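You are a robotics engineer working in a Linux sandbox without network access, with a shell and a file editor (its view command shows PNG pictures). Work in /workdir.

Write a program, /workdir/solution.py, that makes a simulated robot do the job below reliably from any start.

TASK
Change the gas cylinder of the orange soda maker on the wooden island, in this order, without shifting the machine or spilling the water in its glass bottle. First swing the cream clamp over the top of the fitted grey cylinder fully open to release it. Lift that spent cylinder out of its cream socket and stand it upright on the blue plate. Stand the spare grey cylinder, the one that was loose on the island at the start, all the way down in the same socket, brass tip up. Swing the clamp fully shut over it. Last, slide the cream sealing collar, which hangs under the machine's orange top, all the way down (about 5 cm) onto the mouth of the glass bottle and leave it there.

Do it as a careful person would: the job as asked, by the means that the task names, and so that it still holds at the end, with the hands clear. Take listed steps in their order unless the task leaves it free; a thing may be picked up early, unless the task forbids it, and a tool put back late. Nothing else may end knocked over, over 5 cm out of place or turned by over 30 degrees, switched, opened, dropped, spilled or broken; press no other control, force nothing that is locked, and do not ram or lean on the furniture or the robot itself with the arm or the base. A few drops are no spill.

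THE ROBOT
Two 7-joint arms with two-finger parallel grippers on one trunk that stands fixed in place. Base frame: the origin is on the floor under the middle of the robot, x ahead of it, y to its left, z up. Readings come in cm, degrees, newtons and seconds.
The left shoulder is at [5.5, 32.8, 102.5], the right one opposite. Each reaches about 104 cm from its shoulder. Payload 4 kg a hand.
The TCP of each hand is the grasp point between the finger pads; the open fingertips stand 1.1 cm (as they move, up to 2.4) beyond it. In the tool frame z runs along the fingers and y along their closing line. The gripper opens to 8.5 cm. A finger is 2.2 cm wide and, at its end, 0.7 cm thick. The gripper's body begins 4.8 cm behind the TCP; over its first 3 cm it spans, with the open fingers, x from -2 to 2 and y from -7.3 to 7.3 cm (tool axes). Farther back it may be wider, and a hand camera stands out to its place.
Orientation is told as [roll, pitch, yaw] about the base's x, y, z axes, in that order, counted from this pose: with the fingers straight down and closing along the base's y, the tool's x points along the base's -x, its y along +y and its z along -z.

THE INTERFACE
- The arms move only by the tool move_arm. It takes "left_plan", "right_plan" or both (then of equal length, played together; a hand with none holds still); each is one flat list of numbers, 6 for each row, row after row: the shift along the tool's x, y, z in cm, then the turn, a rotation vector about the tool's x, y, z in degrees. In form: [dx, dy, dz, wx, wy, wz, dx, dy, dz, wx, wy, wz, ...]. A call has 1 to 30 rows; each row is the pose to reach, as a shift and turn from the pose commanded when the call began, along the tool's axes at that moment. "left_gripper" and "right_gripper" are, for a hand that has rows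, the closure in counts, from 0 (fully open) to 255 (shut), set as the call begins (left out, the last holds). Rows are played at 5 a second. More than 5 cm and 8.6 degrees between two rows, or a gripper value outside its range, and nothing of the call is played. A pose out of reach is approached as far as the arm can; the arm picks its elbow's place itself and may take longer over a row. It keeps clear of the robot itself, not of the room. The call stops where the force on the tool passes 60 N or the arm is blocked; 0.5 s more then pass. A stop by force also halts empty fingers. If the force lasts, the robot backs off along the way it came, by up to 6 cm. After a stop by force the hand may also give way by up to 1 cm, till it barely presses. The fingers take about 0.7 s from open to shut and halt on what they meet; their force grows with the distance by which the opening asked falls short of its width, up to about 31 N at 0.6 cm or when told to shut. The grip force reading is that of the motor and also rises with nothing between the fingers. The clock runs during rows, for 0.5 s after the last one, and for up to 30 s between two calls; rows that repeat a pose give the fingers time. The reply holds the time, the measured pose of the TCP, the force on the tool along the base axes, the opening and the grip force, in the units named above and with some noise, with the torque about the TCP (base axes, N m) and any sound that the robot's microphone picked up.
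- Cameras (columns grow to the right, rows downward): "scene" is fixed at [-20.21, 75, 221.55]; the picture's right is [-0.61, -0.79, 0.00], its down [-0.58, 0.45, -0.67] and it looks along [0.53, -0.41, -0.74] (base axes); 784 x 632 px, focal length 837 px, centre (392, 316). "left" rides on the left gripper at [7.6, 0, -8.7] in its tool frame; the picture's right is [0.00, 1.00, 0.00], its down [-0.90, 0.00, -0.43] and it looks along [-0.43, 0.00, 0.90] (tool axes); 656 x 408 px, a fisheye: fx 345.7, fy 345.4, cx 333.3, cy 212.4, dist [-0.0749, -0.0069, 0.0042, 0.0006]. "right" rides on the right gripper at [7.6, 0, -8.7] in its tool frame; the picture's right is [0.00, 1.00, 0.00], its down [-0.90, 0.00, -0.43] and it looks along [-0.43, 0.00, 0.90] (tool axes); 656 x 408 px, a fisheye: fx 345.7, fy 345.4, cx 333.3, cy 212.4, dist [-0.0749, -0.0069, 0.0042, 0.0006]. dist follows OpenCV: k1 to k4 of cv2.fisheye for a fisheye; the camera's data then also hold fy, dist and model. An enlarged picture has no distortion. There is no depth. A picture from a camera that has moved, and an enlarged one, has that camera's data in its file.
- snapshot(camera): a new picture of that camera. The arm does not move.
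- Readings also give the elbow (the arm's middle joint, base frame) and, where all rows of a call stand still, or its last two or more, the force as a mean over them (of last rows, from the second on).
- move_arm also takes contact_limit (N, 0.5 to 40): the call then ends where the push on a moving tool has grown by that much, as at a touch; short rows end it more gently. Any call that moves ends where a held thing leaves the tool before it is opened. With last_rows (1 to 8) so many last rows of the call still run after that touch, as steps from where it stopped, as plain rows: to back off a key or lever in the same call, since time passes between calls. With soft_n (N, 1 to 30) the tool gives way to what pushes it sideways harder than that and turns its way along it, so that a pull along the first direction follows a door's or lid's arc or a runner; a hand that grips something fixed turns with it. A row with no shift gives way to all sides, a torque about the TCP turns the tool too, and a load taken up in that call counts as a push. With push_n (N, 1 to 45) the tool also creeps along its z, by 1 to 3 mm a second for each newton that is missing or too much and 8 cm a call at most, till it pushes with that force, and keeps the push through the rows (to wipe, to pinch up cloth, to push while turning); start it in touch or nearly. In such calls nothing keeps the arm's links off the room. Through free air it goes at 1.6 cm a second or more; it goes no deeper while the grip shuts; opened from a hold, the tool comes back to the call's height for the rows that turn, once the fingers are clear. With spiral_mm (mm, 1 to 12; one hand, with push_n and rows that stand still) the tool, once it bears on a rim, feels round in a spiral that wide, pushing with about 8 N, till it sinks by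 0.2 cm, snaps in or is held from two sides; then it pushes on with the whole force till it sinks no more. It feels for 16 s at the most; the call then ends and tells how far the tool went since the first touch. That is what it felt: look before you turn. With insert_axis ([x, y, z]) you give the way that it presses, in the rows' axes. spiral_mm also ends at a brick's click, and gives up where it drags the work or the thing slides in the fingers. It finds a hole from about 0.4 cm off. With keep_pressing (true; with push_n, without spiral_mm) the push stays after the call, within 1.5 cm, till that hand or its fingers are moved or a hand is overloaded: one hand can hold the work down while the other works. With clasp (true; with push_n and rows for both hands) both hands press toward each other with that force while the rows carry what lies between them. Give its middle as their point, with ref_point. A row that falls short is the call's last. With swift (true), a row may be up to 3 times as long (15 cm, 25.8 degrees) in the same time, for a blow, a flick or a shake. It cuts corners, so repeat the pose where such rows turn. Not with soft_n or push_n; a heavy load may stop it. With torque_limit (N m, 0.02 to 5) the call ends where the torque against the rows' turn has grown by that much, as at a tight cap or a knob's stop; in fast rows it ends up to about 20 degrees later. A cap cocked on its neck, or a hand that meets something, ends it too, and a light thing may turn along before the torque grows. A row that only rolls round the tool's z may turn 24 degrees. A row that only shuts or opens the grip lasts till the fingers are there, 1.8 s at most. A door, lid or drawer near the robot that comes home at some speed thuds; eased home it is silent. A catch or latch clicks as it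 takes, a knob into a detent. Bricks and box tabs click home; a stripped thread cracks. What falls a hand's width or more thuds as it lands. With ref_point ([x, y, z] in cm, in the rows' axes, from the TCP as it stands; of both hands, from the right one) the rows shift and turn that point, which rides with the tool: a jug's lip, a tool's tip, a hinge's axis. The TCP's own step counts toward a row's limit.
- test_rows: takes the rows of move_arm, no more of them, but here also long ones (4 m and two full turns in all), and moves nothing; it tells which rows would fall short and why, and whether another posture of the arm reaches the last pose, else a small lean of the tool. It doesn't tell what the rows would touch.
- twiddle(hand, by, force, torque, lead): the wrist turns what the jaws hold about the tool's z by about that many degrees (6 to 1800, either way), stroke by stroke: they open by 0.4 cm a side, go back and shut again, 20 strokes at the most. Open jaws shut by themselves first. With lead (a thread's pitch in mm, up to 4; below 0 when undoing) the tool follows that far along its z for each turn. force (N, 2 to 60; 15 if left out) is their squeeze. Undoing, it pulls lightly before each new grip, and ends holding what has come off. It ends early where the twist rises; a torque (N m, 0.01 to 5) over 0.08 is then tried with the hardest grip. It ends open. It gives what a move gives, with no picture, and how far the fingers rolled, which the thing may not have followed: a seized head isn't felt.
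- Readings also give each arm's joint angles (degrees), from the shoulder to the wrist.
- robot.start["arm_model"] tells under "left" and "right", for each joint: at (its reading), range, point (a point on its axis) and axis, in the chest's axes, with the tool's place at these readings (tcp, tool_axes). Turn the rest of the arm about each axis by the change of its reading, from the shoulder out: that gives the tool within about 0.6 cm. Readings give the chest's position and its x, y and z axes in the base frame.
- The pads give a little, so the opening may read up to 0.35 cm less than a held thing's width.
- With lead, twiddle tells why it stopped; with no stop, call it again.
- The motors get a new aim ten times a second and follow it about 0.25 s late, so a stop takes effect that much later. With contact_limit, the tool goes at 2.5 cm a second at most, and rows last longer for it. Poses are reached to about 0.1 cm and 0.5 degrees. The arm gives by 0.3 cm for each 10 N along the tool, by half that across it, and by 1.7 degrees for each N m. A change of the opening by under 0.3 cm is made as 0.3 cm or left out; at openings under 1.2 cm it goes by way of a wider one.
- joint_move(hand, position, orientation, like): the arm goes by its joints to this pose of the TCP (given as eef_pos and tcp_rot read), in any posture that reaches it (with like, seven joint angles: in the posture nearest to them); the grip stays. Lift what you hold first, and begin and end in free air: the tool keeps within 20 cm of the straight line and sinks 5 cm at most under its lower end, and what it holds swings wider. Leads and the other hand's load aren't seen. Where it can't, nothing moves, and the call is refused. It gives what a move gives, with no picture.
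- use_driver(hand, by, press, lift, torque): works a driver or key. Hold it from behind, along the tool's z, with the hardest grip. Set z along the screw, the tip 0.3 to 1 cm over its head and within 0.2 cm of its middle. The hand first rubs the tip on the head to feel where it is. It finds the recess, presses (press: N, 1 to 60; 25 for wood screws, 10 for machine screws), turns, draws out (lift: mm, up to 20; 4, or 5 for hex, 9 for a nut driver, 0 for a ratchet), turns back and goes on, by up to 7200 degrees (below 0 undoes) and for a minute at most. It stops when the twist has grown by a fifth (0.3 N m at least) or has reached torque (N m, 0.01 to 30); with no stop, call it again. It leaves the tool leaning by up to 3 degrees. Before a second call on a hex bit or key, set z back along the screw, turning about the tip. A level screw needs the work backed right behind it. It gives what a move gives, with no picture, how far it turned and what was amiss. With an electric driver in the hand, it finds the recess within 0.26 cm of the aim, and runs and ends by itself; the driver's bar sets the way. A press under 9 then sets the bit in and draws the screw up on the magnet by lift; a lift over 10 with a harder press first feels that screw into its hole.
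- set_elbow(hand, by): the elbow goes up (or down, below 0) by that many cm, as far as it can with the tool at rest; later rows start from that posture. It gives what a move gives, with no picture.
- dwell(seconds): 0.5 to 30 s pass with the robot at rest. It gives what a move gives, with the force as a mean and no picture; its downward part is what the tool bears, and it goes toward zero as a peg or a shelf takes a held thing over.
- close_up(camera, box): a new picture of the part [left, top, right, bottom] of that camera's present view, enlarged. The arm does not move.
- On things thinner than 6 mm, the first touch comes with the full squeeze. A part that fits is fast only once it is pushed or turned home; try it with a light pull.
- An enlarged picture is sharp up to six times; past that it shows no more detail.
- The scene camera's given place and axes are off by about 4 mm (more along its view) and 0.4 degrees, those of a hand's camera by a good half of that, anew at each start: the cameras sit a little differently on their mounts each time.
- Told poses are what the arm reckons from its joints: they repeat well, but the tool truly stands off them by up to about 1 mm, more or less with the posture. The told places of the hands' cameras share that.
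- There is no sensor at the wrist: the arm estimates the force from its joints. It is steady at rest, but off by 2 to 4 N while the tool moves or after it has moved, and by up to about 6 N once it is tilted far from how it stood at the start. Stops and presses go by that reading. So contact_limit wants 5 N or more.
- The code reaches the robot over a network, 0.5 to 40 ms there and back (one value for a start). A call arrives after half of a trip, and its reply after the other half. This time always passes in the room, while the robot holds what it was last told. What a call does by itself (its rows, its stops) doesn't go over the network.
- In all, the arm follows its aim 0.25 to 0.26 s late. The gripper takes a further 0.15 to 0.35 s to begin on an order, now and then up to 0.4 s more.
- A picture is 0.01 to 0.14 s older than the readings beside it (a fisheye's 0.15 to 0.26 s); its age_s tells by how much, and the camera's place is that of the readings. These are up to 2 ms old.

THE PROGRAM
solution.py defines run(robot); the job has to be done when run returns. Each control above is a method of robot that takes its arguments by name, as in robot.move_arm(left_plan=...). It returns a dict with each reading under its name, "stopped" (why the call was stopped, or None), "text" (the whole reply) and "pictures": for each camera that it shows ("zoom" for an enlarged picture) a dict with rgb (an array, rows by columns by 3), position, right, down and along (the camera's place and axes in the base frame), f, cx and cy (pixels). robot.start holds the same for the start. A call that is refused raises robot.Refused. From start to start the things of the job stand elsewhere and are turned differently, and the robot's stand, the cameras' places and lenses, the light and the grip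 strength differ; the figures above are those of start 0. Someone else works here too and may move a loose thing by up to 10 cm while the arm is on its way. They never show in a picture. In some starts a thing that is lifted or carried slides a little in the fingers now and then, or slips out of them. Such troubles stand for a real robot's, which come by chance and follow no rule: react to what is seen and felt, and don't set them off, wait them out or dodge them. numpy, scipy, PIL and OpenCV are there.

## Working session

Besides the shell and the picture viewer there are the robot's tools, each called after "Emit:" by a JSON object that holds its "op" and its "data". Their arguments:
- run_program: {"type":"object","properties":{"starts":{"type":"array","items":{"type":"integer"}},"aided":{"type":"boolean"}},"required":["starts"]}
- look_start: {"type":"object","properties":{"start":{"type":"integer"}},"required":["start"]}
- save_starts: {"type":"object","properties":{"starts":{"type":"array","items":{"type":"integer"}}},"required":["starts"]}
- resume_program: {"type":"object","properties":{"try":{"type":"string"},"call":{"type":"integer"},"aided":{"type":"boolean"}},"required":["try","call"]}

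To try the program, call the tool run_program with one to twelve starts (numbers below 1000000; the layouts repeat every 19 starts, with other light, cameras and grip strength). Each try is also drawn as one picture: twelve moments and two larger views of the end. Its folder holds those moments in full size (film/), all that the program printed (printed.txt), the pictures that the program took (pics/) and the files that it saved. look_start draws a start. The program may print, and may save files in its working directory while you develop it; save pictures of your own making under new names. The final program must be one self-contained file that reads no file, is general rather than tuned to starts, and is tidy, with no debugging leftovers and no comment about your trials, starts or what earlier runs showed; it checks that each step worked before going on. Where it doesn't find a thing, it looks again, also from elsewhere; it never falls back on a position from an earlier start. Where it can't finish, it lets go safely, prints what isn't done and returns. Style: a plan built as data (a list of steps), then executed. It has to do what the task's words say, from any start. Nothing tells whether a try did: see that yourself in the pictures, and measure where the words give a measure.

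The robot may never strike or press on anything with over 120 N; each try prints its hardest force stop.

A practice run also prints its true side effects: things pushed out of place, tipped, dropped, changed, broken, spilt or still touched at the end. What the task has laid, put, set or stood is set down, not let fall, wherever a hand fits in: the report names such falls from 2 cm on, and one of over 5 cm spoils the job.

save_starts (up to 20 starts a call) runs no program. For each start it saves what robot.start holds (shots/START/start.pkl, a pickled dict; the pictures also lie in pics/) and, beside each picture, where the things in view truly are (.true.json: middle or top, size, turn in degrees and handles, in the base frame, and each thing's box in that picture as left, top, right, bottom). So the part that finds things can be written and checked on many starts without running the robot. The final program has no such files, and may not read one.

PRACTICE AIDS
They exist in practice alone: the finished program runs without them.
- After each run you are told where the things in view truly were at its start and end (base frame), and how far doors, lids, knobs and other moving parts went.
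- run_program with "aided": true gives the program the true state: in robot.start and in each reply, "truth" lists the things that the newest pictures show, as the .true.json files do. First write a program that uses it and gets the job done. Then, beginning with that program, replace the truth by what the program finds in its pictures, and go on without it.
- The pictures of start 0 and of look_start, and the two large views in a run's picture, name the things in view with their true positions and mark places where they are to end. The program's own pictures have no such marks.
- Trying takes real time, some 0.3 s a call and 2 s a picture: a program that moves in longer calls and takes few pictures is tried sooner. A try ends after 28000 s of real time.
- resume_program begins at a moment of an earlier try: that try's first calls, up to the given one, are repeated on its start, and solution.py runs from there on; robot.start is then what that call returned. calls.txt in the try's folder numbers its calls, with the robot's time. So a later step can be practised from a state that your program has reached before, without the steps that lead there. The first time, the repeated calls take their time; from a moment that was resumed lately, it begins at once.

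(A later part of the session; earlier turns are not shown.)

View /workdir/v/a.png

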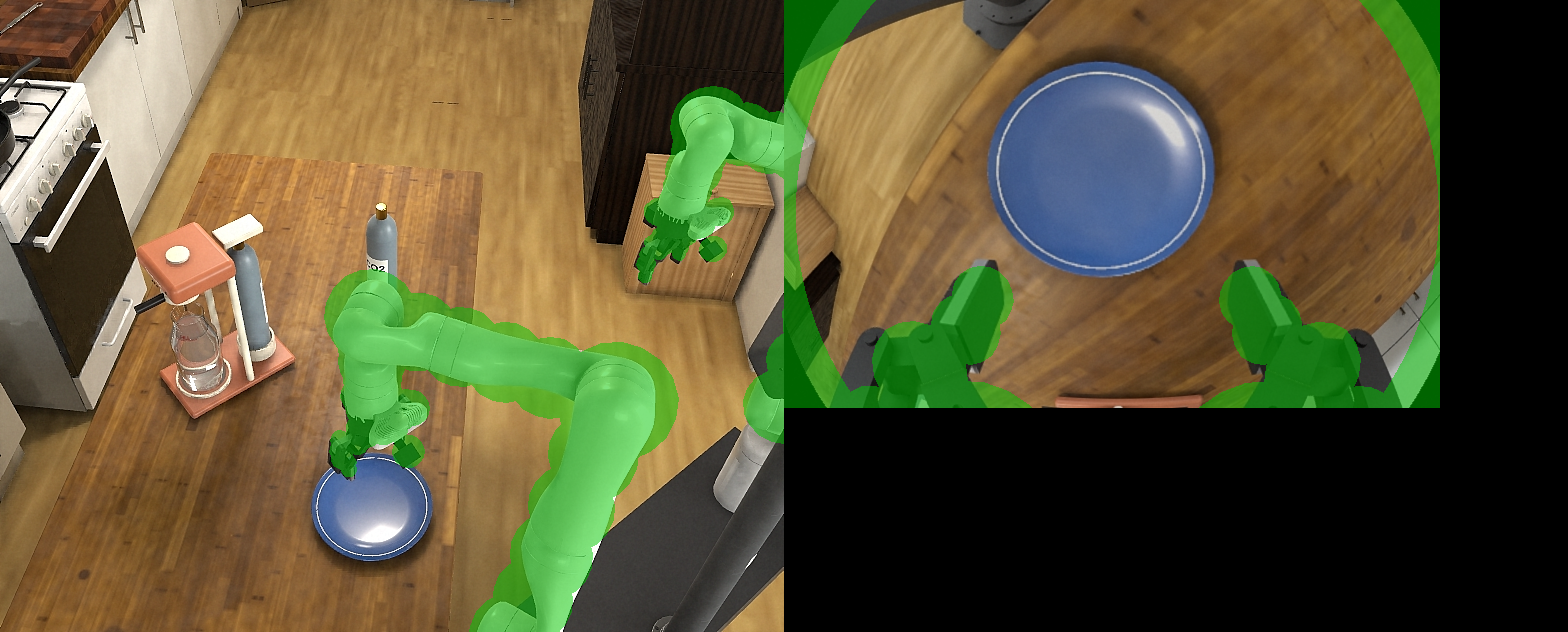

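```bash
cd /workdir; ls . src dev runs; wc -l src/*; cat src/a_head.py src/b_things.py
```

```text
.:
dev
pics
runs
shots
solution.py
src
start0
truth.py
v

dev:
base.py
build.sh
cam.py
col.py
data.py
kin.py
mont.py
phys.py
slip.py
t.py
t1.py
t2.py
vt.py

runs:
002_start0
003_start0
004_start0
005_start0
006_start10
007_start0
008_start0
008_start19
008_start38
008_start57
008_start76
008_start95

src:
a_head.py
b_things.py
c_vision.py
d_arm.py
   78 src/a_head.py
  154 src/b_things.py
  188 src/c_vision.py
  155 src/d_arm.py
  575 total
"""Change the gas cylinder of the soda maker.

The things are found by fitting their outlines to the camera pictures. Every motion is
rehearsed on a model of the arm and of the things before it is made, and every step of PLAN
is checked by sight or touch before the next one begins. Lengths are in cm, angles in
degrees, forces in N. Heights of parts are counted from the island's top.
"""
import itertools
import warnings
from dataclasses import dataclass, replace

import cv2
import numpy as np
from scipy import ndimage
from scipy.sparse import csr_matrix
from scipy.sparse.csgraph import dijkstra
from scipy.spatial import ConvexHull
from scipy.spatial.transform import Rotation

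UP = np.array([0.0, 0.0, 1.0])
WORKTOP = 91.0              # usual height of a kitchen island; the pictures refine it
WORK_AREA = ((5.0, 115.0), (-95.0, 95.0))

# Gas cylinder: (height, radius) along its outline.
BODY_PROFILE = [(0.0, 2.75), (0.3, 3.0), (23.4, 3.0), (25.0, 2.8), (26.0, 2.42), (26.9, 1.8), (27.5, 1.1)]
TIP_PROFILE = [(27.5, 1.05), (30.0, 1.05)]
CYLINDER_RADIUS = 3.0
GRIP_HEIGHT = 20.0

PLATE_RADIUS, PLATE_RIM, PLATE_FLOOR = 10.5, 2.1, 0.5

# Machine frame: origin under the socket's middle, x toward the bottle, z up.
SOCKET_FLOOR, SOCKET_RIM, SOCKET_RADIUS = 1.8, 4.8, 3.85
HINGE = np.array([3.8, 0.0, 33.5])
CLAMP_LENGTH, CLAMP_THICKNESS, CLAMP_OPEN = 8.0, 1.6, 100.0
COLLAR_TRAVEL = 5.3
HANDLE_TOP = np.array([19.0, 0.0, 27.1])


class Trouble(Exception):
    """A step cannot be finished."""


class Changed(Exception):
    """Things are not as the running step assumed, so it has to begin anew."""


# ---------------------------------------------------------------- geometry

def unit(vector):
    return vector / np.maximum(np.linalg.norm(vector, axis=-1, keepdims=True), 1e-9)


def wrap(angle):
    return (angle + 180.0) % 360.0 - 180.0


def turn(axis, angle):
    """Rotation matrices about one axis, for an array of angles."""
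    x, y, z = axis
    cross = np.array([[0.0, -z, y], [z, 0.0, -x], [-y, x, 0.0]])
    angle = np.radians(angle)[..., None, None]
    return np.eye(3) + np.sin(angle) * cross + (1.0 - np.cos(angle)) * (cross @ cross)


def aim(yaw, pitch=0.0, roll=0.0):
    """Tool axes with the fingers heading along yaw, dipped by pitch, the camera on top."""
    level = np.array([[0.0, 0.0, 1.0], [0.0, -1.0, 0.0], [1.0, 0.0, 0.0]])
    return turn(UP, yaw) @ turn((0, 1, 0), pitch) @ level @ turn(UP, roll)


def heading(yaw):
    return turn(UP, yaw)[..., 0]


def rotation_between(first, second):
    """Rotation vector in degrees, in the first frame's axes, that leads to the second."""
    return Rotation.from_matrix(first.T @ second).as_rotvec(degrees=True)


# ---------------------------------------------------------------- models of the things

class Solid:
    """A convex part, known by its corner points."""

    def __init__(self, points):
        hull = ConvexHull(points)
        self.points = points[hull.vertices]
        self.faces = np.unique(hull.equations.round(4), axis=0)

    @classmethod
    def turned(cls, profile, x=0.0, y=0.0, sides=36):
        around = heading(np.arange(sides) * 360.0 / sides)
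        return cls(np.vstack([around * radius + [x, y, height] for height, radius in profile]))

    @classmethod
    def block(cls, low, high, rounding):
        ball = unit(np.array([p for p in itertools.product((-1, -0.4, 0, 0.4, 1), repeat=3)
                              if max(np.abs(p)) == 1]))
        corners = itertools.product(*zip(np.add(low, rounding), np.subtract(high, rounding)))
        return cls(np.vstack([corner + rounding * ball for corner in np.array(list(corners))]))

    def outline(self, eye, spacing):
        """Points along the silhouette seen from eye, and the silhouette's direction there."""
        rays = unit(self.points - eye)
        ahead = unit(rays.mean(axis=0))
        right = unit(np.cross(ahead, [0.01, 0.02, 1.0]))
        flat = rays @ np.array([right, np.cross(ahead, right)]).T / np.maximum(rays @ ahead, 0.05)[:, None]
        loop = self.points[cv2.convexHull(flat.astype(np.float32) * 1000, returnPoints=False)[:, 0]]
        loop = np.vstack([loop, loop[:1]])
        sides = np.diff(loop, axis=0)
        run = np.r_[0.0, np.cumsum(np.linalg.norm(sides, axis=1))]
        at = np.arange(spacing / 2, run[-1], spacing)
        side = np.searchsorted(run, at) - 1
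        along = unit(sides[side])
        return loop[side] + along * (at - run[side])[:, None], along

    def hides(self, eye, points):
        """Whether the part lies between eye and each point."""
        height = self.faces[:, :3] @ eye + self.faces[:, 3]
        slope = (points - eye) @ self.faces[:, :3].T
        share = -height / np.where(np.abs(slope) < 1e-9, 1e-9, slope)
        enter = np.where(slope < 0, share, 0.0).max(axis=1)
        leave = np.where(slope >= 0, share, 1.0).min(axis=1)
        return (enter < leave) & (enter < 1.0 - 0.1 / np.linalg.norm(points - eye, axis=1))


BODY, TIP = Solid.turned(BODY_PROFILE), Solid.turned(TIP_PROFILE, sides=24)
DISH = Solid.turned([(1.8, PLATE_RADIUS), (PLATE_RIM, PLATE_RADIUS)], sides=60)
FRAME = [Solid.block((4.2, -7.0, 29.5), (16.2, 7.0, 33.5), 0.9),
         Solid.block((-4.85, -7.0, 0.0), (18.65, 7.0, SOCKET_FLOOR), 0.6),
         Solid.turned([(SOCKET_FLOOR, SOCKET_RADIUS), (SOCKET_RIM, SOCKET_RADIUS)]),
         Solid.turned([(SOCKET_FLOOR, 0.7), (29.5, 0.7)], 5.3, 6.0, 12),
         Solid.turned([(SOCKET_FLOOR, 0.7), (29.5, 0.7)], 5.3, -6.0, 12),
         Solid.turned([(33.5, 1.75), (34.1, 1.75)], 11.2, 0.0, 24)]
CLAMP = Solid.block((-CLAMP_LENGTH, -2.25, -CLAMP_THICKNESS), (0.2, 2.25, 0.0), 0.4)
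COLLAR = [Solid.turned([(25.4, 3.45), (27.2, 3.45)], 12.2),
          Solid(Solid.turned([(15.6, 0.8), (21.0, 0.8)], 26.3, 0.0, 12).points[:, ::-1])]


def prism(centre, bottom, top, radius=0.0, half=(0.0, 0.0), yaw=0.0):
    """An upright obstacle: a rectangle, grown by radius, between two heights."""
    return [centre[0], centre[1], np.cos(np.radians(yaw)), np.sin(np.radians(yaw)), *half, radius, bottom, top]


@dataclass(frozen=True)
class Thing:
    x: float
    y: float
    z: float

    @property
    def place(self):
        return np.array([self.x, self.y, self.z])

    def at(self, place):
        return replace(self, x=place[0], y=place[1], z=place[2])


@dataclass(frozen=True)
class Cylinder(Thing):
    """Its place is the middle of its foot; it leans toward x and y by the given angles."""
    lean_x: float = 0.0
    lean_y: float = 0.0

    @property
    def axes(self):
        return Rotation.from_rotvec([-self.lean_y, self.lean_x, 0.0], degrees=True).as_matrix()

    @property
    def lean(self):
        return np.hypot(self.lean_x, self.lean_y)

    def parts(self):
        axes = self.axes
        return [(BODY, axes, self.place), (TIP, axes, self.place)]

    def obstacles(self):
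        return [prism(self.place, self.z, self.z + 27.0, CYLINDER_RADIUS),
                prism(self.place, self.z, self.z + 30.0, 1.1)]


@dataclass(frozen=True)
class Plate(Thing):
    def parts(self):
        return [(DISH, np.eye(3), self.place)]

    def obstacles(self):
        return [prism(self.place, self.z, self.z + PLATE_RIM, PLATE_RADIUS)]


@dataclass(frozen=True)
class Machine(Thing):
    yaw: float = 0.0
    clamp: float = 0.0
    collar: float = 0.0
    loaded: bool = True

    @property
    def axes(self):
        return turn(UP, self.yaw)

    def point(self, local):
        return self.place + np.asarray(local) @ self.axes.T

    @property
    def fitted(self):
        return Cylinder(self.x, self.y, self.z + SOCKET_FLOOR)

    def parts(self):
        axes = self.axes
        return ([(solid, axes, self.place) for solid in FRAME]
                + [(CLAMP, axes @ turn((0, 1, 0), self.clamp), self.point(HINGE))]
                + [(solid, axes, self.place - self.collar * UP) for solid in COLLAR]
                + (self.fitted.parts() if self.loaded else []))

    def obstacles(self, without=()):
        def shape(x, y, bottom, top, radius=0.0, half=(0.0, 0.0)):
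            return prism(self.point((x, y, 0.0)), self.z + bottom, self.z + top, radius, half, self.yaw)

        swept = CLAMP.points @ turn((0, 1, 0), self.clamp).T + HINGE
        low, high = swept.min(axis=0), swept.max(axis=0)
        shapes = {
            "frame": [shape(6.9, 0, 0, SOCKET_FLOOR, half=(11.75, 7.0)),
                      shape(0, 0, 0, SOCKET_RIM, SOCKET_RADIUS),
                      shape(5.3, 6, 0, 30.0, 0.7), shape(5.3, -6, 0, 30.0, 0.7),
                      shape(10.2, 0, 29.5, 33.5, 0.9, (5.1, 6.1)), shape(11.2, 0, 33.0, 34.5, 2.0),
                      shape(12.2, 0, 0, 16.0, 4.4), shape(12.2, 0, 0, 30.0, 3.5)],
            "clamp": [shape((low[0] + high[0]) / 2, 0, low[2], high[2], half=((high[0] - low[0]) / 2, 2.25))],
            "handle": [shape(18.0, 0, 25.5 - self.collar, 27.1 - self.collar, half=(3.0, 0.8))],
            "cylinder": self.fitted.obstacles() if self.loaded else []}
        return [item for name, items in shapes.items() if name not in without for item in items]
```

```bash
cd /workdir; cat src/c_vision.py src/d_arm.py
```

```text
# ---------------------------------------------------------------- pictures

class Picture:
    """One camera picture, with the robot's own shape as spheres that may hide things."""

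    def __init__(self, data, spheres=np.zeros((0, 4))):
        self.eye = np.array(data["position"], float)
        self.axes = np.array([data["right"], data["down"], data["along"]], float)
        self.focal = np.array([data["f"], data.get("fy", data["f"])], float)
        self.centre = np.array([data["cx"], data["cy"]], float) - 0.5
        self.lens = data["dist"] if data.get("model") == "fisheye" else None
        self.colour = cv2.GaussianBlur(np.log(data["rgb"].astype(np.float32) + 12.0), (0, 0), 0.8)
        self.size = np.array(self.colour.shape[1::-1])
        self.spheres = spheres[np.linalg.norm(spheres[:, :3] - self.eye, axis=1) > spheres[:, 3] + 1.0]

    def project(self, points):
        seen = (points - self.eye) @ self.axes.T
        if self.lens is None:
            scale = 1.0 / np.maximum(seen[..., 2], 1e-3)
        else:
            off = np.maximum(np.hypot(seen[..., 0], seen[..., 1]), 1e-9)
            angle = np.minimum(np.arctan2(off, seen[..., 2]), 1.5)
            scale = angle * np.polyval([*self.lens[::-1], 1.0], angle ** 2) / off
        return self.centre + self.focal * seen[..., :2] * scale[..., None]

    def sample(self, pixels):
        """Logarithms of red, green and blue at an array of pixel positions."""
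        flat = pixels.reshape(-1, 2).astype(np.float32)
        padded = np.pad(flat, ((0, 1024 - len(flat) % 1024), (0, 0))).reshape(-1, 1024, 2)
        colours = cv2.remap(self.colour, padded, None, cv2.INTER_LINEAR, borderMode=cv2.BORDER_REPLICATE)
        return colours.reshape(-1, 3)[:len(flat)].reshape(*pixels.shape[:-1], 3)

    def shows(self, points, parts=()):
        """Whether each point lies in the picture with neither the robot nor parts before it."""
        pixels = self.project(points)
        visible = np.all((pixels > 3) & (pixels < self.size - 4), axis=-1)
        if self.lens is not None:
            visible &= np.linalg.norm(pixels - self.centre, axis=-1) < 0.49 * self.size[0]
        offsets = self.spheres[:, :3] - self.eye
        depth = unit(points - self.eye) @ offsets.T
        grazed = (offsets ** 2).sum(axis=1) - depth ** 2 < self.spheres[:, 3] ** 2
        nearer = (depth > 0) & (depth < np.linalg.norm(points - self.eye, axis=-1)[..., None])
        visible &= ~(grazed & nearer).any(axis=-1)
        for solid, axes, origin in parts:
            visible[visible] = ~solid.hides((self.eye - origin) @ axes, (points[visible] - origin) @ axes)
        return visible

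    def covered(self, parts):
        """Mask of the pixels that show the robot or the given parts."""
        mask = np.zeros(self.colour.shape[:2], np.uint8)
        loops = [solid.outline((self.eye - origin) @ axes, 0.5)[0] @ axes.T + origin for solid, axes, origin in parts]
        circle = heading(np.arange(0, 360, 20))[:, :2]
        for sphere in self.spheres:
            ray = unit(sphere[:3] - self.eye)
            right = unit(np.cross(ray, [0.01, 0.02, 1.0]))
            if ray @ self.axes[2] > 0.3:
                loops.append(sphere[:3] + sphere[3] * circle @ np.array([right, np.cross(ray, right)]))
        for loop in loops:
            cv2.fillPoly(mask, [np.clip(self.project(loop), -5000, 5000).astype(np.int32)], 1)
        if self.lens is not None:
            rows, columns = np.indices(mask.shape)
            mask[np.hypot(columns - self.centre[0], rows - self.centre[1]) > 0.49 * self.size[0]] = 1
        return np.pad(mask, 1, constant_values=1).astype(bool)

    def probe(self, points, covered):
        """Colours at the points, and whether each one is in plain view."""
        pixels = self.project(points)
        cell = np.clip(np.rint(pixels) + 1, 0, self.size + 1).astype(int)
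        return self.sample(pixels), ~covered[cell[..., 1], cell[..., 0]]


def pinkness(colour):
    """High on the orange machine; near zero on wood, cream, grey and blue."""
    return colour @ np.array([1.0, -1.6, 0.6], np.float32)


def blueness(colour):
    return colour[..., 2] - colour[..., 0]


def contrast(first, second):
    """Difference of two colours, in which a change of hue counts more than one of shade."""
    step = first - second
    shade = step.mean(axis=-1)
    return np.sqrt(shade ** 2 + 2.0 * ((step - shade[..., None]) ** 2).sum(axis=-1))


# ---------------------------------------------------------------- fitting outlines

class Outline:
    """The visible outline of a thing in one picture, and the edges that lie across it."""

    def __init__(self, picture, thing, others):
        self.picture = picture
        parts = thing.parts()
        spacing = max(0.15, 5.0 * np.linalg.norm(parts[0][2] + 15 * UP - picture.eye) / picture.focal[0])
        self.local, normals = [], []
        for index, (solid, axes, origin) in enumerate(parts):
            points, along = solid.outline((picture.eye - origin) @ axes, spacing)
            keep = picture.shows(points @ axes.T + origin, parts[:index] + parts[index + 1:] + others)
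            points, along = points[keep], along[keep]
            self.local.append(points)
            normals.append(unit(picture.project((points + 0.02 * along) @ axes.T + origin)
                                - picture.project(points @ axes.T + origin))[:, ::-1] * [1, -1])
        self.normals = np.vstack(normals)
        self.part = np.repeat(np.arange(len(parts)), [len(points) for points in self.local])
        self.pixels = self.project(thing)

    def project(self, thing):
        return self.picture.project(np.vstack(
            [points @ axes.T + origin for points, (_, axes, origin) in zip(self.local, thing.parts())]))

    def shift(self, thing):
        """How far each point moves across the outline if the thing lies as given."""
        return ((self.project(thing) - self.pixels) * self.normals).sum(axis=1)

    def edges(self, reach):
        """Edge strength from -reach to reach pixels across the outline."""
        across = np.arange(-reach - 1, reach + 2)[None, :, None, None] * self.normals[:, None, None]
        beside = np.array([-2.0, 0.0, 2.0])[:, None] * (self.normals[:, ::-1] * [1, -1])[:, None, None]
        strip = self.picture.sample(self.pixels[:, None, None] + across + beside)
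        line = strip.mean(axis=2)
        oblique = contrast(strip[:, 1:-1, 0], strip[:, 1:-1, 2]) / 2
        return np.maximum(contrast(line[:, 2:], line[:, :-2]) - oblique, 0.0)


@dataclass
class Fit:
    thing: Thing
    support: float      # share of the visible outline that lies on an edge
    points: int         # how many points of the outline lie on an edge


def moved(thing, names, steps):
    return replace(thing, **{name: getattr(thing, name) + step for name, step in zip(names, steps)})


def fit(pictures, thing, doubt, others=()):
    """Move the thing, within the doubt given for each of its fields, onto the pictures' edges."""
    names, scale = list(doubt), np.array(list(doubt.values()), float)
    others = [part for other in others for part in other.parts()]
    random = np.random.default_rng(0)
    total, spread = np.zeros(len(names)), np.eye(len(names))
    result = Fit(thing, 0.0, 0)
    for stage in range(7):
        outlines = [Outline(picture, thing, others) for picture in pictures]
        slopes = np.vstack([np.column_stack([outline.shift(moved(thing, names, 0.02 * step)) / 0.02
                                             for step in np.diag(scale)]) for outline in outlines])
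        if len(slopes) < 15:
            return result
        rows = np.arange(len(slopes))
        searching = stage < 4
        sway = np.sqrt(((slopes @ spread) * slopes).sum(axis=1)) if searching else np.zeros(1)
        reach = int(np.clip(3.0 * np.percentile(sway, 90), 4, 70))
        edges = np.vstack([outline.edges(reach) for outline in outlines])
        if searching:
            blur = max(0.7, 0.15 * np.percentile(sway, 75))
            ridge = (edges >= ndimage.maximum_filter1d(edges, 3, axis=1)) * edges / (edges + 0.2)
            offsets = np.arange(2 * reach + 1)
            gain = np.zeros_like(ridge)
            for offset in range(-int(2 * blur) - 1, int(2 * blur) + 2):
                gain = np.maximum(gain, ridge[:, np.clip(offsets + offset, 0, 2 * reach)]
                                  * np.exp(-0.5 * (offset / blur) ** 2))
            trials = random.multivariate_normal(np.zeros(len(names)), spread, 2500)
            trials[0] = 0.0
            columns = np.clip(np.rint(trials @ slopes.T).astype(int) + reach, 0, 2 * reach)
            merit = gain[rows, columns].mean(axis=1) - 0.004 * ((total + trials) ** 2).sum(axis=1)
            best = trials[np.argsort(-merit)[:25]]
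            step = best[0]
            spread = (best - step).T @ (best - step) / len(best) + 0.04 * spread
        else:
            nearness = np.exp(-0.5 * (np.arange(1 - reach, reach) / 2.5) ** 2)
            ridge = (edges[:, 1:-1] >= edges[:, :-2]) & (edges[:, 1:-1] >= edges[:, 2:])
            peak = (ridge * edges[:, 1:-1] * nearness).argmax(axis=1) + 1
            before, top, after = (edges[rows, peak + k] for k in (-1, 0, 1))
            miss = peak - reach + np.clip((after - before) / np.maximum(2 * (2 * top - before - after), 1e-6), -1, 1)
            strong = ridge[rows, peak - 1] * top / (top + 0.1)
            step = np.zeros(len(names))
            for _ in range(5):
                weight = strong / (1.0 + (miss - slopes @ step) ** 2) / 2.0
                step = np.linalg.solve(slopes.T @ (weight[:, None] * slopes) + np.eye(len(names)),
                                       slopes.T @ (weight * miss) - total)
            on_edge = (np.abs(miss - slopes @ step) < 1.3) & (strong > 0.45)
        total += step
        thing = moved(thing, names, step * scale)
    return Fit(thing, on_edge.mean(), int(on_edge.sum()))


# ---------------------------------------------------------------- model of an arm

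OPEN_GAP = 8.5
FINGERS = slice(0, 4)       # the spheres of hand_spheres() that stand for the finger pads


def hand_spheres(gap):
    """The gripper with its camera as spheres (x, y, z, radius) in the tool frame."""
    shut = 1.0 - min(gap / OPEN_GAP, 1.0)
    tip = 1.1 + 1.3 * np.sin(shut * np.pi / 2)
    paired = [(0.0, gap / 2 + 0.55, tip - 0.9, 1.15), (0.0, gap / 2 + 0.65, tip - 2.6, 1.2),
              (0.0, gap / 2 + 1.6, tip - 4.8, 1.6), (0.0, 6.2 - 2.6 * shut, -6.3 + 1.9 * shut, 1.4),
              (0.0, 6.0 - 0.9 * shut, -8.8 + 2.5 * shut, 1.3), (0.0, 3.2 - 2.2 * shut, -5.8 + 1.2 * shut, 1.9),
              (0.0, 1.8, -7.4, 2.6), (5.5, 2.5, -15.2, 2.4)]
    single = [(0.0, 0.0, z, 4.0) for z in (-12.0, -15.0, -18.0)] + [(0.0, 0.0, z, 4.5) for z in (-22.0, -26.0)]
    single += [(0.0, 0.0, -31.0, 5.8), (-4.0, 0.0, -10.1, 2.4), (8.1, 0.0, -9.9, 2.2)]
    return np.array([(x, side * y, z, radius) for x, y, z, radius in paired for side in (1, -1)] + single)


class ArmModel:
    """Kinematics of one arm. All methods work on whole arrays of postures."""

    def __init__(self, start, side):
        given = start["arm_model"][side]
        chest, origin = np.array(start["chest axes"]).T, np.array(start["chest position"])
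        self.zero = np.array(given["at"])
        self.low, self.high = np.array(given["range"]).T
        self.points = np.array(given["point"]) @ chest.T + origin
        self.directions = unit(np.array(given["axis"]) @ chest.T)
        self.tcp = chest @ given["tcp"] + origin
        self.tool = Rotation.from_matrix(chest @ np.array(given["tool_axes"]).T).as_matrix()
        _, self.upright_tool, points, directions = self.forward(np.zeros(7))
        self.senses = np.sign(directions[:, 1] + directions[:, 2])
        self.shoulder = np.r_[points[0, :2], points[1, 2]]
        self.upper, self.lower = points[3, 2] - points[1, 2], points[5, 2] - points[3, 2]
        self.hand = self.forward(np.zeros(7))[0][2] - points[5, 2]

    def forward(self, joints):
        """TCP, tool axes, and a point and the direction of every joint."""
        axes, shift = np.eye(3), np.zeros((*joints.shape[:-1], 3))
        points, directions = [], []
        for index, (point, direction) in enumerate(zip(self.points, self.directions)):
            points.append(axes @ point + shift)
            directions.append(axes @ direction + 0.0 * shift)
            axes = axes @ turn(direction, joints[..., index] - self.zero[index])
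            shift = points[-1] - axes @ point
        return axes @ self.tcp + shift, axes @ self.tool, np.stack(points, -2), np.stack(directions, -2)

    def posture(self, position, axes, swivel=0.0, wrist=-1.0):
        """Elbow-up joint angles for tool poses, with the upper arm rolled by swivel; NaN out of reach."""
        reach = position - self.hand * axes[..., 2] - self.shoulder
        with np.errstate(invalid="ignore"):
            bend = np.arccos(((reach ** 2).sum(-1) - self.upper ** 2 - self.lower ** 2) / (2 * self.upper * self.lower))
            ahead = self.lower * np.sin(bend) * np.cos(np.radians(swivel))
            aside = self.lower * np.sin(bend) * np.sin(np.radians(swivel))
            along = self.upper + self.lower * np.cos(bend)
            lean = np.arccos(reach[..., 2] / np.hypot(ahead, along)) - np.arctan2(ahead, along)
            swing = (np.arctan2(reach[..., 1], reach[..., 0])
                     - np.arctan2(aside, ahead * np.cos(lean) + along * np.sin(lean)))
        swing, lean, bend = np.degrees([swing, lean, bend])
        forearm = turn(UP, swing) @ turn((0, 1, 0), lean) @ turn(UP, swivel + 0 * bend) @ turn((0, 1, 0), bend)
        rest = np.swapaxes(forearm, -1, -2) @ axes @ self.upright_tool.T
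        wrist_joints = np.degrees([np.arctan2(wrist * rest[..., 1, 2], wrist * rest[..., 0, 2]),
                                   wrist * np.arccos(np.clip(rest[..., 2, 2], -1, 1)),
                                   np.arctan2(wrist * rest[..., 2, 1], -wrist * rest[..., 2, 0])])
        return np.stack([wrap(swing), lean, swivel + 0 * bend, bend, *wrist_joints], -1) * self.senses

    def reach(self, joints, position, axes, rounds=3):
        """Go to tool poses with the least joint motion, as the arm does; also tells the error left."""
        for remaining in range(rounds, -1, -1):
            tcp, tool, points, directions = self.forward(joints)
            twist = 0.5 * np.cross(tool, axes, axisa=-2, axisb=-2).sum(axis=-2)
            error = np.concatenate([position - tcp, 30.0 * twist], axis=-1)
            if not remaining:
                return joints, np.linalg.norm(error, axis=-1)
            effect = np.concatenate([np.cross(directions, tcp[..., None, :] - points), 30.0 * directions], axis=-1)
            step = effect @ np.linalg.solve(np.swapaxes(effect, -1, -2) @ effect + 0.5 * np.eye(6), error[..., None])
            joints = joints + np.clip(np.degrees(step[..., 0]), -25.0, 25.0)

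    def follow(self, joints, positions, axes):
        """Joint angles along a path of poses (first axis), and the worst error on the way."""
        track, worst = [], 0.0
        for position, tool in zip(positions, axes):
            joints, error = self.reach(joints, position, tool)
            track.append(joints)
            worst = np.maximum(worst, error)
        return np.array(track), worst

    def slack(self, joints):
        """Distance of each posture from the nearest joint limit."""
        return np.minimum(joints - self.low, self.high - joints).min(axis=-1)

    def spheres(self, joints, gap):
        """The hand, then the forearm and the upper arm, as spheres in the base frame."""
        tcp, tool, points, _ = self.forward(joints)
        hand = hand_spheres(gap)
        links = [(3, 5, share, 4.9) for share in (0.8, 0.62, 0.44, 0.26)] + [(3, 3, 0.0, 7.0)]
        links += [(1, 3, share, 5.4) for share in (0.8, 0.6, 0.4, 0.2)] + [(1, 1, 0.0, 6.5)]
        first, second, share, radius = map(np.array, zip(*links))
        centres = np.concatenate([tcp[..., None, :] + hand[:, :3] @ np.swapaxes(tool, -1, -2),
                                  points[..., first, :] + share[:, None] * (points[..., second, :] - points[..., first, :])],
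                                 axis=-2)
        radii = np.broadcast_to(np.r_[hand[:, 3], radius], centres.shape[:-1])
        return np.concatenate([centres, radii[..., None]], axis=-1)


def distances(spheres, obstacles):
    """Gap between every sphere and the nearest of the prisms."""
    x, y, z, size = np.moveaxis(spheres.astype(np.float32), -1, 0)
    nearest = np.full(x.shape, 99.0, np.float32)
    for middle_x, middle_y, cos, sin, half_x, half_y, radius, bottom, top in np.array(obstacles, np.float32):
        along = np.abs((x - middle_x) * cos + (y - middle_y) * sin) - half_x
        across = np.abs((y - middle_y) * cos - (x - middle_x) * sin) - half_y
        beside = np.maximum(np.hypot(np.maximum(along, 0), np.maximum(across, 0)) - radius, 0)
        nearest = np.minimum(nearest, np.hypot(beside, np.maximum(np.maximum(bottom - z, z - top), 0)))
    return nearest - size


def sphere_gaps(first, second):
    """Gap between every sphere of first and the nearest one of second."""
    apart = np.linalg.norm(first[..., :, None, :3] - second[..., None, :, :3], axis=-1)
    return (apart - second[..., None, :, 3]).min(axis=-1) - first[..., 3]


class Space:
    """What one arm has to keep clear of: the things, the island, the robot and the room."""

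    def __init__(self, model, obstacles, other_arm, table):
        self.model, self.other_arm = model, other_arm[[12, 13, 16, 18, *range(20, len(other_arm))]]
        x, y, _ = model.shoulder
        self.obstacles = list(obstacles)
        self.fixed = [prism((0, 0), 0.0, table + 1.0, 400.0),
                      prism((0, 0), 0.0, 185.0, 5.0), prism((0, 0), 150.0, 185.0, 13.0),
                      prism((x, -y), 0.0, 108.0, 6.0),
                      prism((-120, 0), 0.0, 250.0, half=(100.0, 300.0)),
                      prism((0, 200), 0.0, 250.0, half=(300.0, 100.0)),
                      prism((0, -200), 0.0, 250.0, half=(300.0, 100.0))]

    def clearance(self, joints, gap, touchable=()):
        """Least room around the arm in each posture; the finger pads may meet what is touchable.

        The links' places are less sure than the hand's, so their room is counted short.
        """
        spheres = self.model.spheres(joints, gap)
        room = distances(spheres, self.obstacles)
        if len(touchable):
            room[..., FINGERS.stop:] = np.minimum(room[..., FINGERS.stop:],
                                                  distances(spheres[..., FINGERS.stop:, :], touchable) + 0.4)
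        room[..., -13:] -= 1.5
        coarse = spheres[..., [0, 1, 8, 9, 16, 18, *range(20, 33)], :]
        robot = np.minimum(distances(coarse, self.fixed), sphere_gaps(coarse, self.other_arm) - 2.0)
        own = sphere_gaps(coarse[..., :10, :], spheres[..., -4:, :])
        return np.minimum(room.min(axis=-1), np.minimum(robot.min(axis=-1), own.min(axis=-1)) - 1.0)
```

```bash
cd /workdir; cat dev/build.sh dev/data.py dev/vt.py dev/cam.py dev/base.py dev/mont.py; cat dev/phys.py
```

```text
cd /workdir/src; cat [a-z]_*.py > /workdir/solution.py
import json,pickle,numpy as np,glob
def things(s):
    out=[]
    for c in ['scene','left','right']: out+=json.load(open(f'/workdir/shots/{s}/pics/000_{c}.true.json'))['things']
    return out
def layout(s):
    T=[t for k in range(s%19,79,19) for t in things(k)]
    bay=[t for t in T if 'bay' in t['name']][0]
    return dict(bay=np.array(bay['top'][:2]),yaw=(bay['yaw']-90)%360,
      spare=np.array([t for t in T if 'gas cyl' in t['name'] and t['centre'][2]<107][0]['centre'][:2]),
      plate=np.array([t for t in T if 'plate' in t['name']][0]['centre'][:2]))
def start(s): return pickle.load(open(f'/workdir/shots/{s}/start.pkl','rb'))
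import sys,time;sys.path[:0]=['/workdir','/workdir/dev']
from solution import *
import solution as S
from cam import loadpic
from data import layout,start
np.set_printoptions(precision=2,suppress=True,linewidth=150)
def draw(d,things,k=2,spheres=np.zeros((0,4)),box=None):
    p=Picture(d,spheres);im=cv2.resize(d['rgb'],None,fx=k,fy=k,interpolation=cv2.INTER_CUBIC)
    for t in things:
        o=Outline(p,t,[q for u in things if u is not t for q in u.parts()])
        for x,y in (o.pixels+.5)*k-.5: cv2.circle(im,(int(x*16),int(y*16)),16,(0,255,0),-1,cv2.LINE_AA,4)
    if box: im=im[box[1]*k:box[3]*k,box[0]*k:box[2]*k]
    return im
def save(ims,cols=2,name='a'):
    h=max(i.shape[0] for i in ims);w=max(i.shape[1] for i in ims)
    ims=[np.pad(i,((0,h-i.shape[0]),(0,w-i.shape[1]),(0,0))) for i in ims]
    while len(ims)%cols: ims.append(ims[0]*0)
    cv2.imwrite(f'/workdir/v/{name}.png',np.vstack([np.hstack(ims[i:i+cols]) for i in range(0,len(ims),cols)])[:,:,::-1])
def r(t): return {k:round(float(v),2) for k,v in t.__dict__.items()}
import numpy as np, json, cv2
def loadpic(base):
    d=json.load(open(base+'.json'))
    d={k:(np.array(v) if isinstance(v,list) else v) for k,v in d.items()}
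    d['rgb']=cv2.imread(base+'.png')[:,:,::-1].copy()
    return d
def proj(c,P):
    Q=(np.asarray(P,float)-c['position'])@np.array([c['right'],c['down'],c['along']]).T
    if c.get('model')=='fisheye':
        r=np.hypot(Q[...,0],Q[...,1]);t=np.arctan2(r,Q[...,2]);k=c['dist']
        s=t*(1+k[0]*t**2+k[1]*t**4+k[2]*t**6+k[3]*t**8)/np.maximum(r,1e-9)
    else: s=1/Q[...,2]
    return np.stack([c['cx']+c['f']*Q[...,0]*s,c['cy']+c.get('fy',c['f'])*Q[...,1]*s],-1)
def ray(c,x,y):
    a,b=(x-c['cx'])/c['f'],(y-c['cy'])/c.get('fy',c['f'])
    if c.get('model')=='fisheye':
        td=np.hypot(a,b);t=td;k=c['dist']
        for _ in range(20): t=td/(1+k[0]*t**2+k[1]*t**4+k[2]*t**6+k[3]*t**8)
        s=np.tan(t)/max(td,1e-9);a*=s;b*=s
    v=a*c['right']+b*c['down']+c['along'];return v/np.linalg.norm(v)
def hit(c,x,y,ax,val):
    v=ray(c,x,y);return c['position']+v*(val-c['position'][ax])/v[ax]
import numpy as np, cv2, pickle, time
from scipy.spatial.transform import Rotation as Rot
R0=np.diag([-1.,1,-1])
UP=np.array([0,0,1.])
def rot_of(rpy): return Rot.from_euler('xyz',rpy,degrees=True).as_matrix()@R0
def rpy_of(R):
    import warnings
    with warnings.catch_warnings():
        warnings.simplefilter('ignore')
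        return Rot.from_matrix(R@R0).as_euler('xyz',degrees=True)
def aim(yaw,pitch=0,roll=0):
    y,p=np.radians([yaw,pitch])
    z=np.array([np.cos(y)*np.cos(p),np.sin(y)*np.cos(p),-np.sin(p)])
    x=np.array([np.cos(y)*np.sin(p),np.sin(y)*np.sin(p),np.cos(p)])
    return np.column_stack([x,np.cross(z,x),z])@Rot.from_euler('z',roll,degrees=True).as_matrix()
class H:
    def __init__(s,robot,hand):
        s.r=robot;s.h=hand;s.take(robot.start)
    def take(s,d):
        s.d=d
        if s.h+'_eef_pos' in d:
            s.p=np.array(d[s.h+'_eef_pos']);s.R=rot_of(d[s.h+'_tcp_rot'])
        return d
    def show(s,tag=''):
        d=s.d;h=s.h
        print(tag,'t',d['time'],d[h+'_eef_pos'],d[h+'_tcp_rot'],'F',d[h+'_ft_force'],'T',d[h+'_torque'],'gap',d[h+'_finger_gap'],d[h+'_finger_force'],'q',d[h+'_joint angles'],'stop',d['stopped'])
    def rows(s,poses,step=3,ang=6):
        out=[];p,R=s.p,s.R
        for p1,R1 in poses:
            p1=np.array(p1,float)
            w=Rot.from_matrix(R.T@R1).as_rotvec()
            n=max(1,int(np.ceil(max(np.linalg.norm(p1-p)/step,np.degrees(np.linalg.norm(w))/ang))))
            for i in range(1,n+1):
                out.append((p+(p1-p)*i/n,R@Rot.from_rotvec(w*i/n).as_matrix()))
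            p,R=p1,R1
        return out
    def go(s,poses,grip=None,step=3,ang=6,**kw):
        rows=s.rows(poses,step,ang)
        while rows:
            part,rows=rows[:30],rows[30:]
            plan=[]
            for p,R in part:
                plan+=list(s.R.T@(p-s.p))+list(Rot.from_matrix(s.R.T@R).as_rotvec(degrees=True))
            a={s.h+'_plan':[float(v) for v in plan]}
            if grip is not None:a[s.h+'_gripper']=grip
            s.take(s.r.move_arm(**a,**kw))
            if s.d['stopped']:break
        return s.d
    def jm(s,p,R,like=None):
        kw={} if like is None else {'like':[float(v) for v in like]}
        return s.take(s.r.joint_move(hand=s.h,position=[float(v) for v in p],orientation=[float(v) for v in rpy_of(R)],**kw))
import sys
from PIL import Image
def mont(files,out,cols=2,scale=1.0):
    ims=[Image.open(f).convert('RGB') for f in files]
    ims=[i.resize((int(i.width*scale),int(i.height*scale)),Image.LANCZOS) for i in ims]
    w=max(i.width for i in ims);h=max(i.height for i in ims)
    m=Image.new('RGB',(w*min(cols,len(ims)),h*((len(ims)+cols-1)//cols)))
    for k,i in enumerate(ims): m.paste(i,((k%cols)*w,(k//cols)*h))
    m.save(out)
if __name__=='__main__':
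    mont(sys.argv[4:],sys.argv[1],int(sys.argv[2]),float(sys.argv[3]))
def run(robot):
    np.set_printoptions(precision=1,suppress=True,linewidth=150)
    A=H(robot,'left');K=Kin(robot.start,'left')
    T=robot.start['truth']
    bay=np.array([t for t in T if 'bay' in t['name']][0]['top']);o=bay*[1,1,0]
    plate=np.array([t for t in T if 'plate' in t['name']][0]['centre'])
    spare=np.array([t for t in T if 'gas cyl' in t['name'] and t['centre'][2]<107][0]['centre'])
    u=np.array([0,1.,0]);v=np.array([-1.,0,0])
    def M(a,b,z):return o+a*u+b*v+z*UP
    def show(tag):
        d=A.d;print(tag,d['time'],A.p,'F',d['left_ft_force'],'T',d['left_torque'],'gap',d['left_finger_gap'],d['left_finger_force'],np.round(d['left_joint angles']),d['stopped'],[l for l in d['text'].split('\n') if not l.startswith(('left_','right_','chest','time','left joints'))])
    def truth():
        d=robot.snapshot(camera='left')
        print('   ',[(t['name'][-8:],t.get('now',t.get('centre')),t.get('tilt')) for t in d['truth'] if 'bay' not in t['name'] and 'button' not in t['name']])
    def jm(p,R):
        qq,e=K.ik(np.array(p,float),R,[0,30,0,110,0,-50,0],lambda q:np.array([0,0,-q[2],0,0,0,0]))
        A.jm(p,R,qq);show('jm')
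    def arc(ph,r,n):
        c,s=np.cos(np.radians(ph)),np.sin(np.radians(ph));return 3.8-r*c+n*s,124.5+r*s+n*c
    R=aim(10,10);z=R[:,2]
    A.go([(A.p+[0,0,5],A.R)])
    jm(M(-3.5,0,121.4)-18*z+[0,0,4],R);truth()
    A.go([(M(-3.5,0,121.4)-9*z,R)],grip=255);truth()
    A.go([(M(-3.5,0,121.4)-1.5*z,R)],step=1);show('under');truth()
    for ph in [5,10,15,20,30,45,60,75,90,95,100,103]:
        a,h=arc(ph,7,-1.6-1.1*abs(np.cos(np.radians(ph)))-1.25*np.sin(np.radians(ph)))
        A.go([(M(a,0,h)-1.5*z,R)]*3,step=.5);show(f'ph{ph}')
        if ph in(20,60,90,95,100,103):truth()
    A.go([(A.p-2*u,R),(A.p-2*u-12*z,R)]);truth()
    R=aim(42,0);z=R[:,2];g=M(0,0,112.8)
    A.go([(g-16*z+[0,0,8],R)],grip=0);show('pre');truth()
    A.go([(g-10*z,R)]);truth()
    A.go([(g,R)]*2,step=1);show('at');truth()
    A.go([(g,R)]*8,grip=255);show('grip');truth()
    A.go([(g+[0,0,4.5],R)]*3,step=.5);show('lift');truth()
    A.go([(g+[0,0,4.5]-10*z,R)],step=1.5);show('out')
    R2=aim(80,0);p2=np.array([plate[0],plate[1],91.8+20])
    A.go([(np.array([62,25,114]),aim(55,0)),(p2+[0,0,3],R2)],step=1.5,ang=3);show('over');truth()
    A.go([(p2+[0,0,3],R2)]*3);show('rest')
    A.go([(p2+[0,0,-1],R2)],step=.2,contact_limit=6);show('down');truth()
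    A.go([(A.p,A.R)]*8,grip=0);show('open');truth()
    A.go([(A.p-9*R2[:,2],A.R)]);show('back');truth()
    g2=spare*[1,1,0]+[0,0,111];R3=aim(-5,0);z3=R3[:,2]
    A.go([(np.array([55,12,115]),aim(35,0)),(g2-10*z3,R3)]);show('pre');truth()
    A.go([(g2,R3)]*2,step=1);show('at');truth()
    A.go([(g2,R3)]*8,grip=255);show('grip');truth()
    A.go([(g2+[0,0,2],R3)]*3,step=.5);show('lift');truth()
    A.go([(g-10*z+[0,0,4.5],R),(g+[0,0,4.5],R)],step=1.5,ang=3);A.go([(g+[0,0,4.5],R)]*3);show('over');truth()
    A.go([(g+[0,0,-1],R)],step=.2,contact_limit=6);show('down');truth()
    A.go([(A.p,A.R)]*8,grip=0);show('open');truth()
    A.go([(A.p-11*z,A.R)]);show('back');truth()
    R=aim(0,10);z=R[:,2]
    a,h=arc(100,7,2.3)
    A.go([(M(a,0,h)-14*z,R)],grip=255);truth()
    A.go([(M(a,0,h)-1.5*z,R)],step=1);show('behind')
    for ph in [90,75,60,45,30,20,15,10,5,2,0,-2]:
        a,h=arc(ph,7,1.1*abs(np.cos(np.radians(ph)))+1.25*np.sin(np.radians(ph)))
        A.go([(M(a,0,h)-1.5*z,R)]*3,step=.5);show(f'ph{ph}')
        if ph in(60,20,5,2,0,-2):truth()
    A.go([(A.p+[0,0,3],R),(A.p+[0,0,3]-16*z,R)]);truth()
    R=aim(-25,20);z=R[:,2]
    A.go([(M(19.3,0,124)-14*z,R)]);show('pre');truth()
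    A.go([(M(19.3,0,119.8)-1*z,R)],step=1);show('over');truth()
    for h in [119,118,117,116,115,114.4,114,113.7]:
        A.go([(M(19.3,0,h)-1*z,R)]*3,step=.4,contact_limit=35);show(f'h{h}')
        if h<115.5:truth()
    A.go([(A.p+[0,0,2],R),(A.p+[0,0,2]-12*z,R)]);truth()
    robot.dwell(seconds=3);truth()
```

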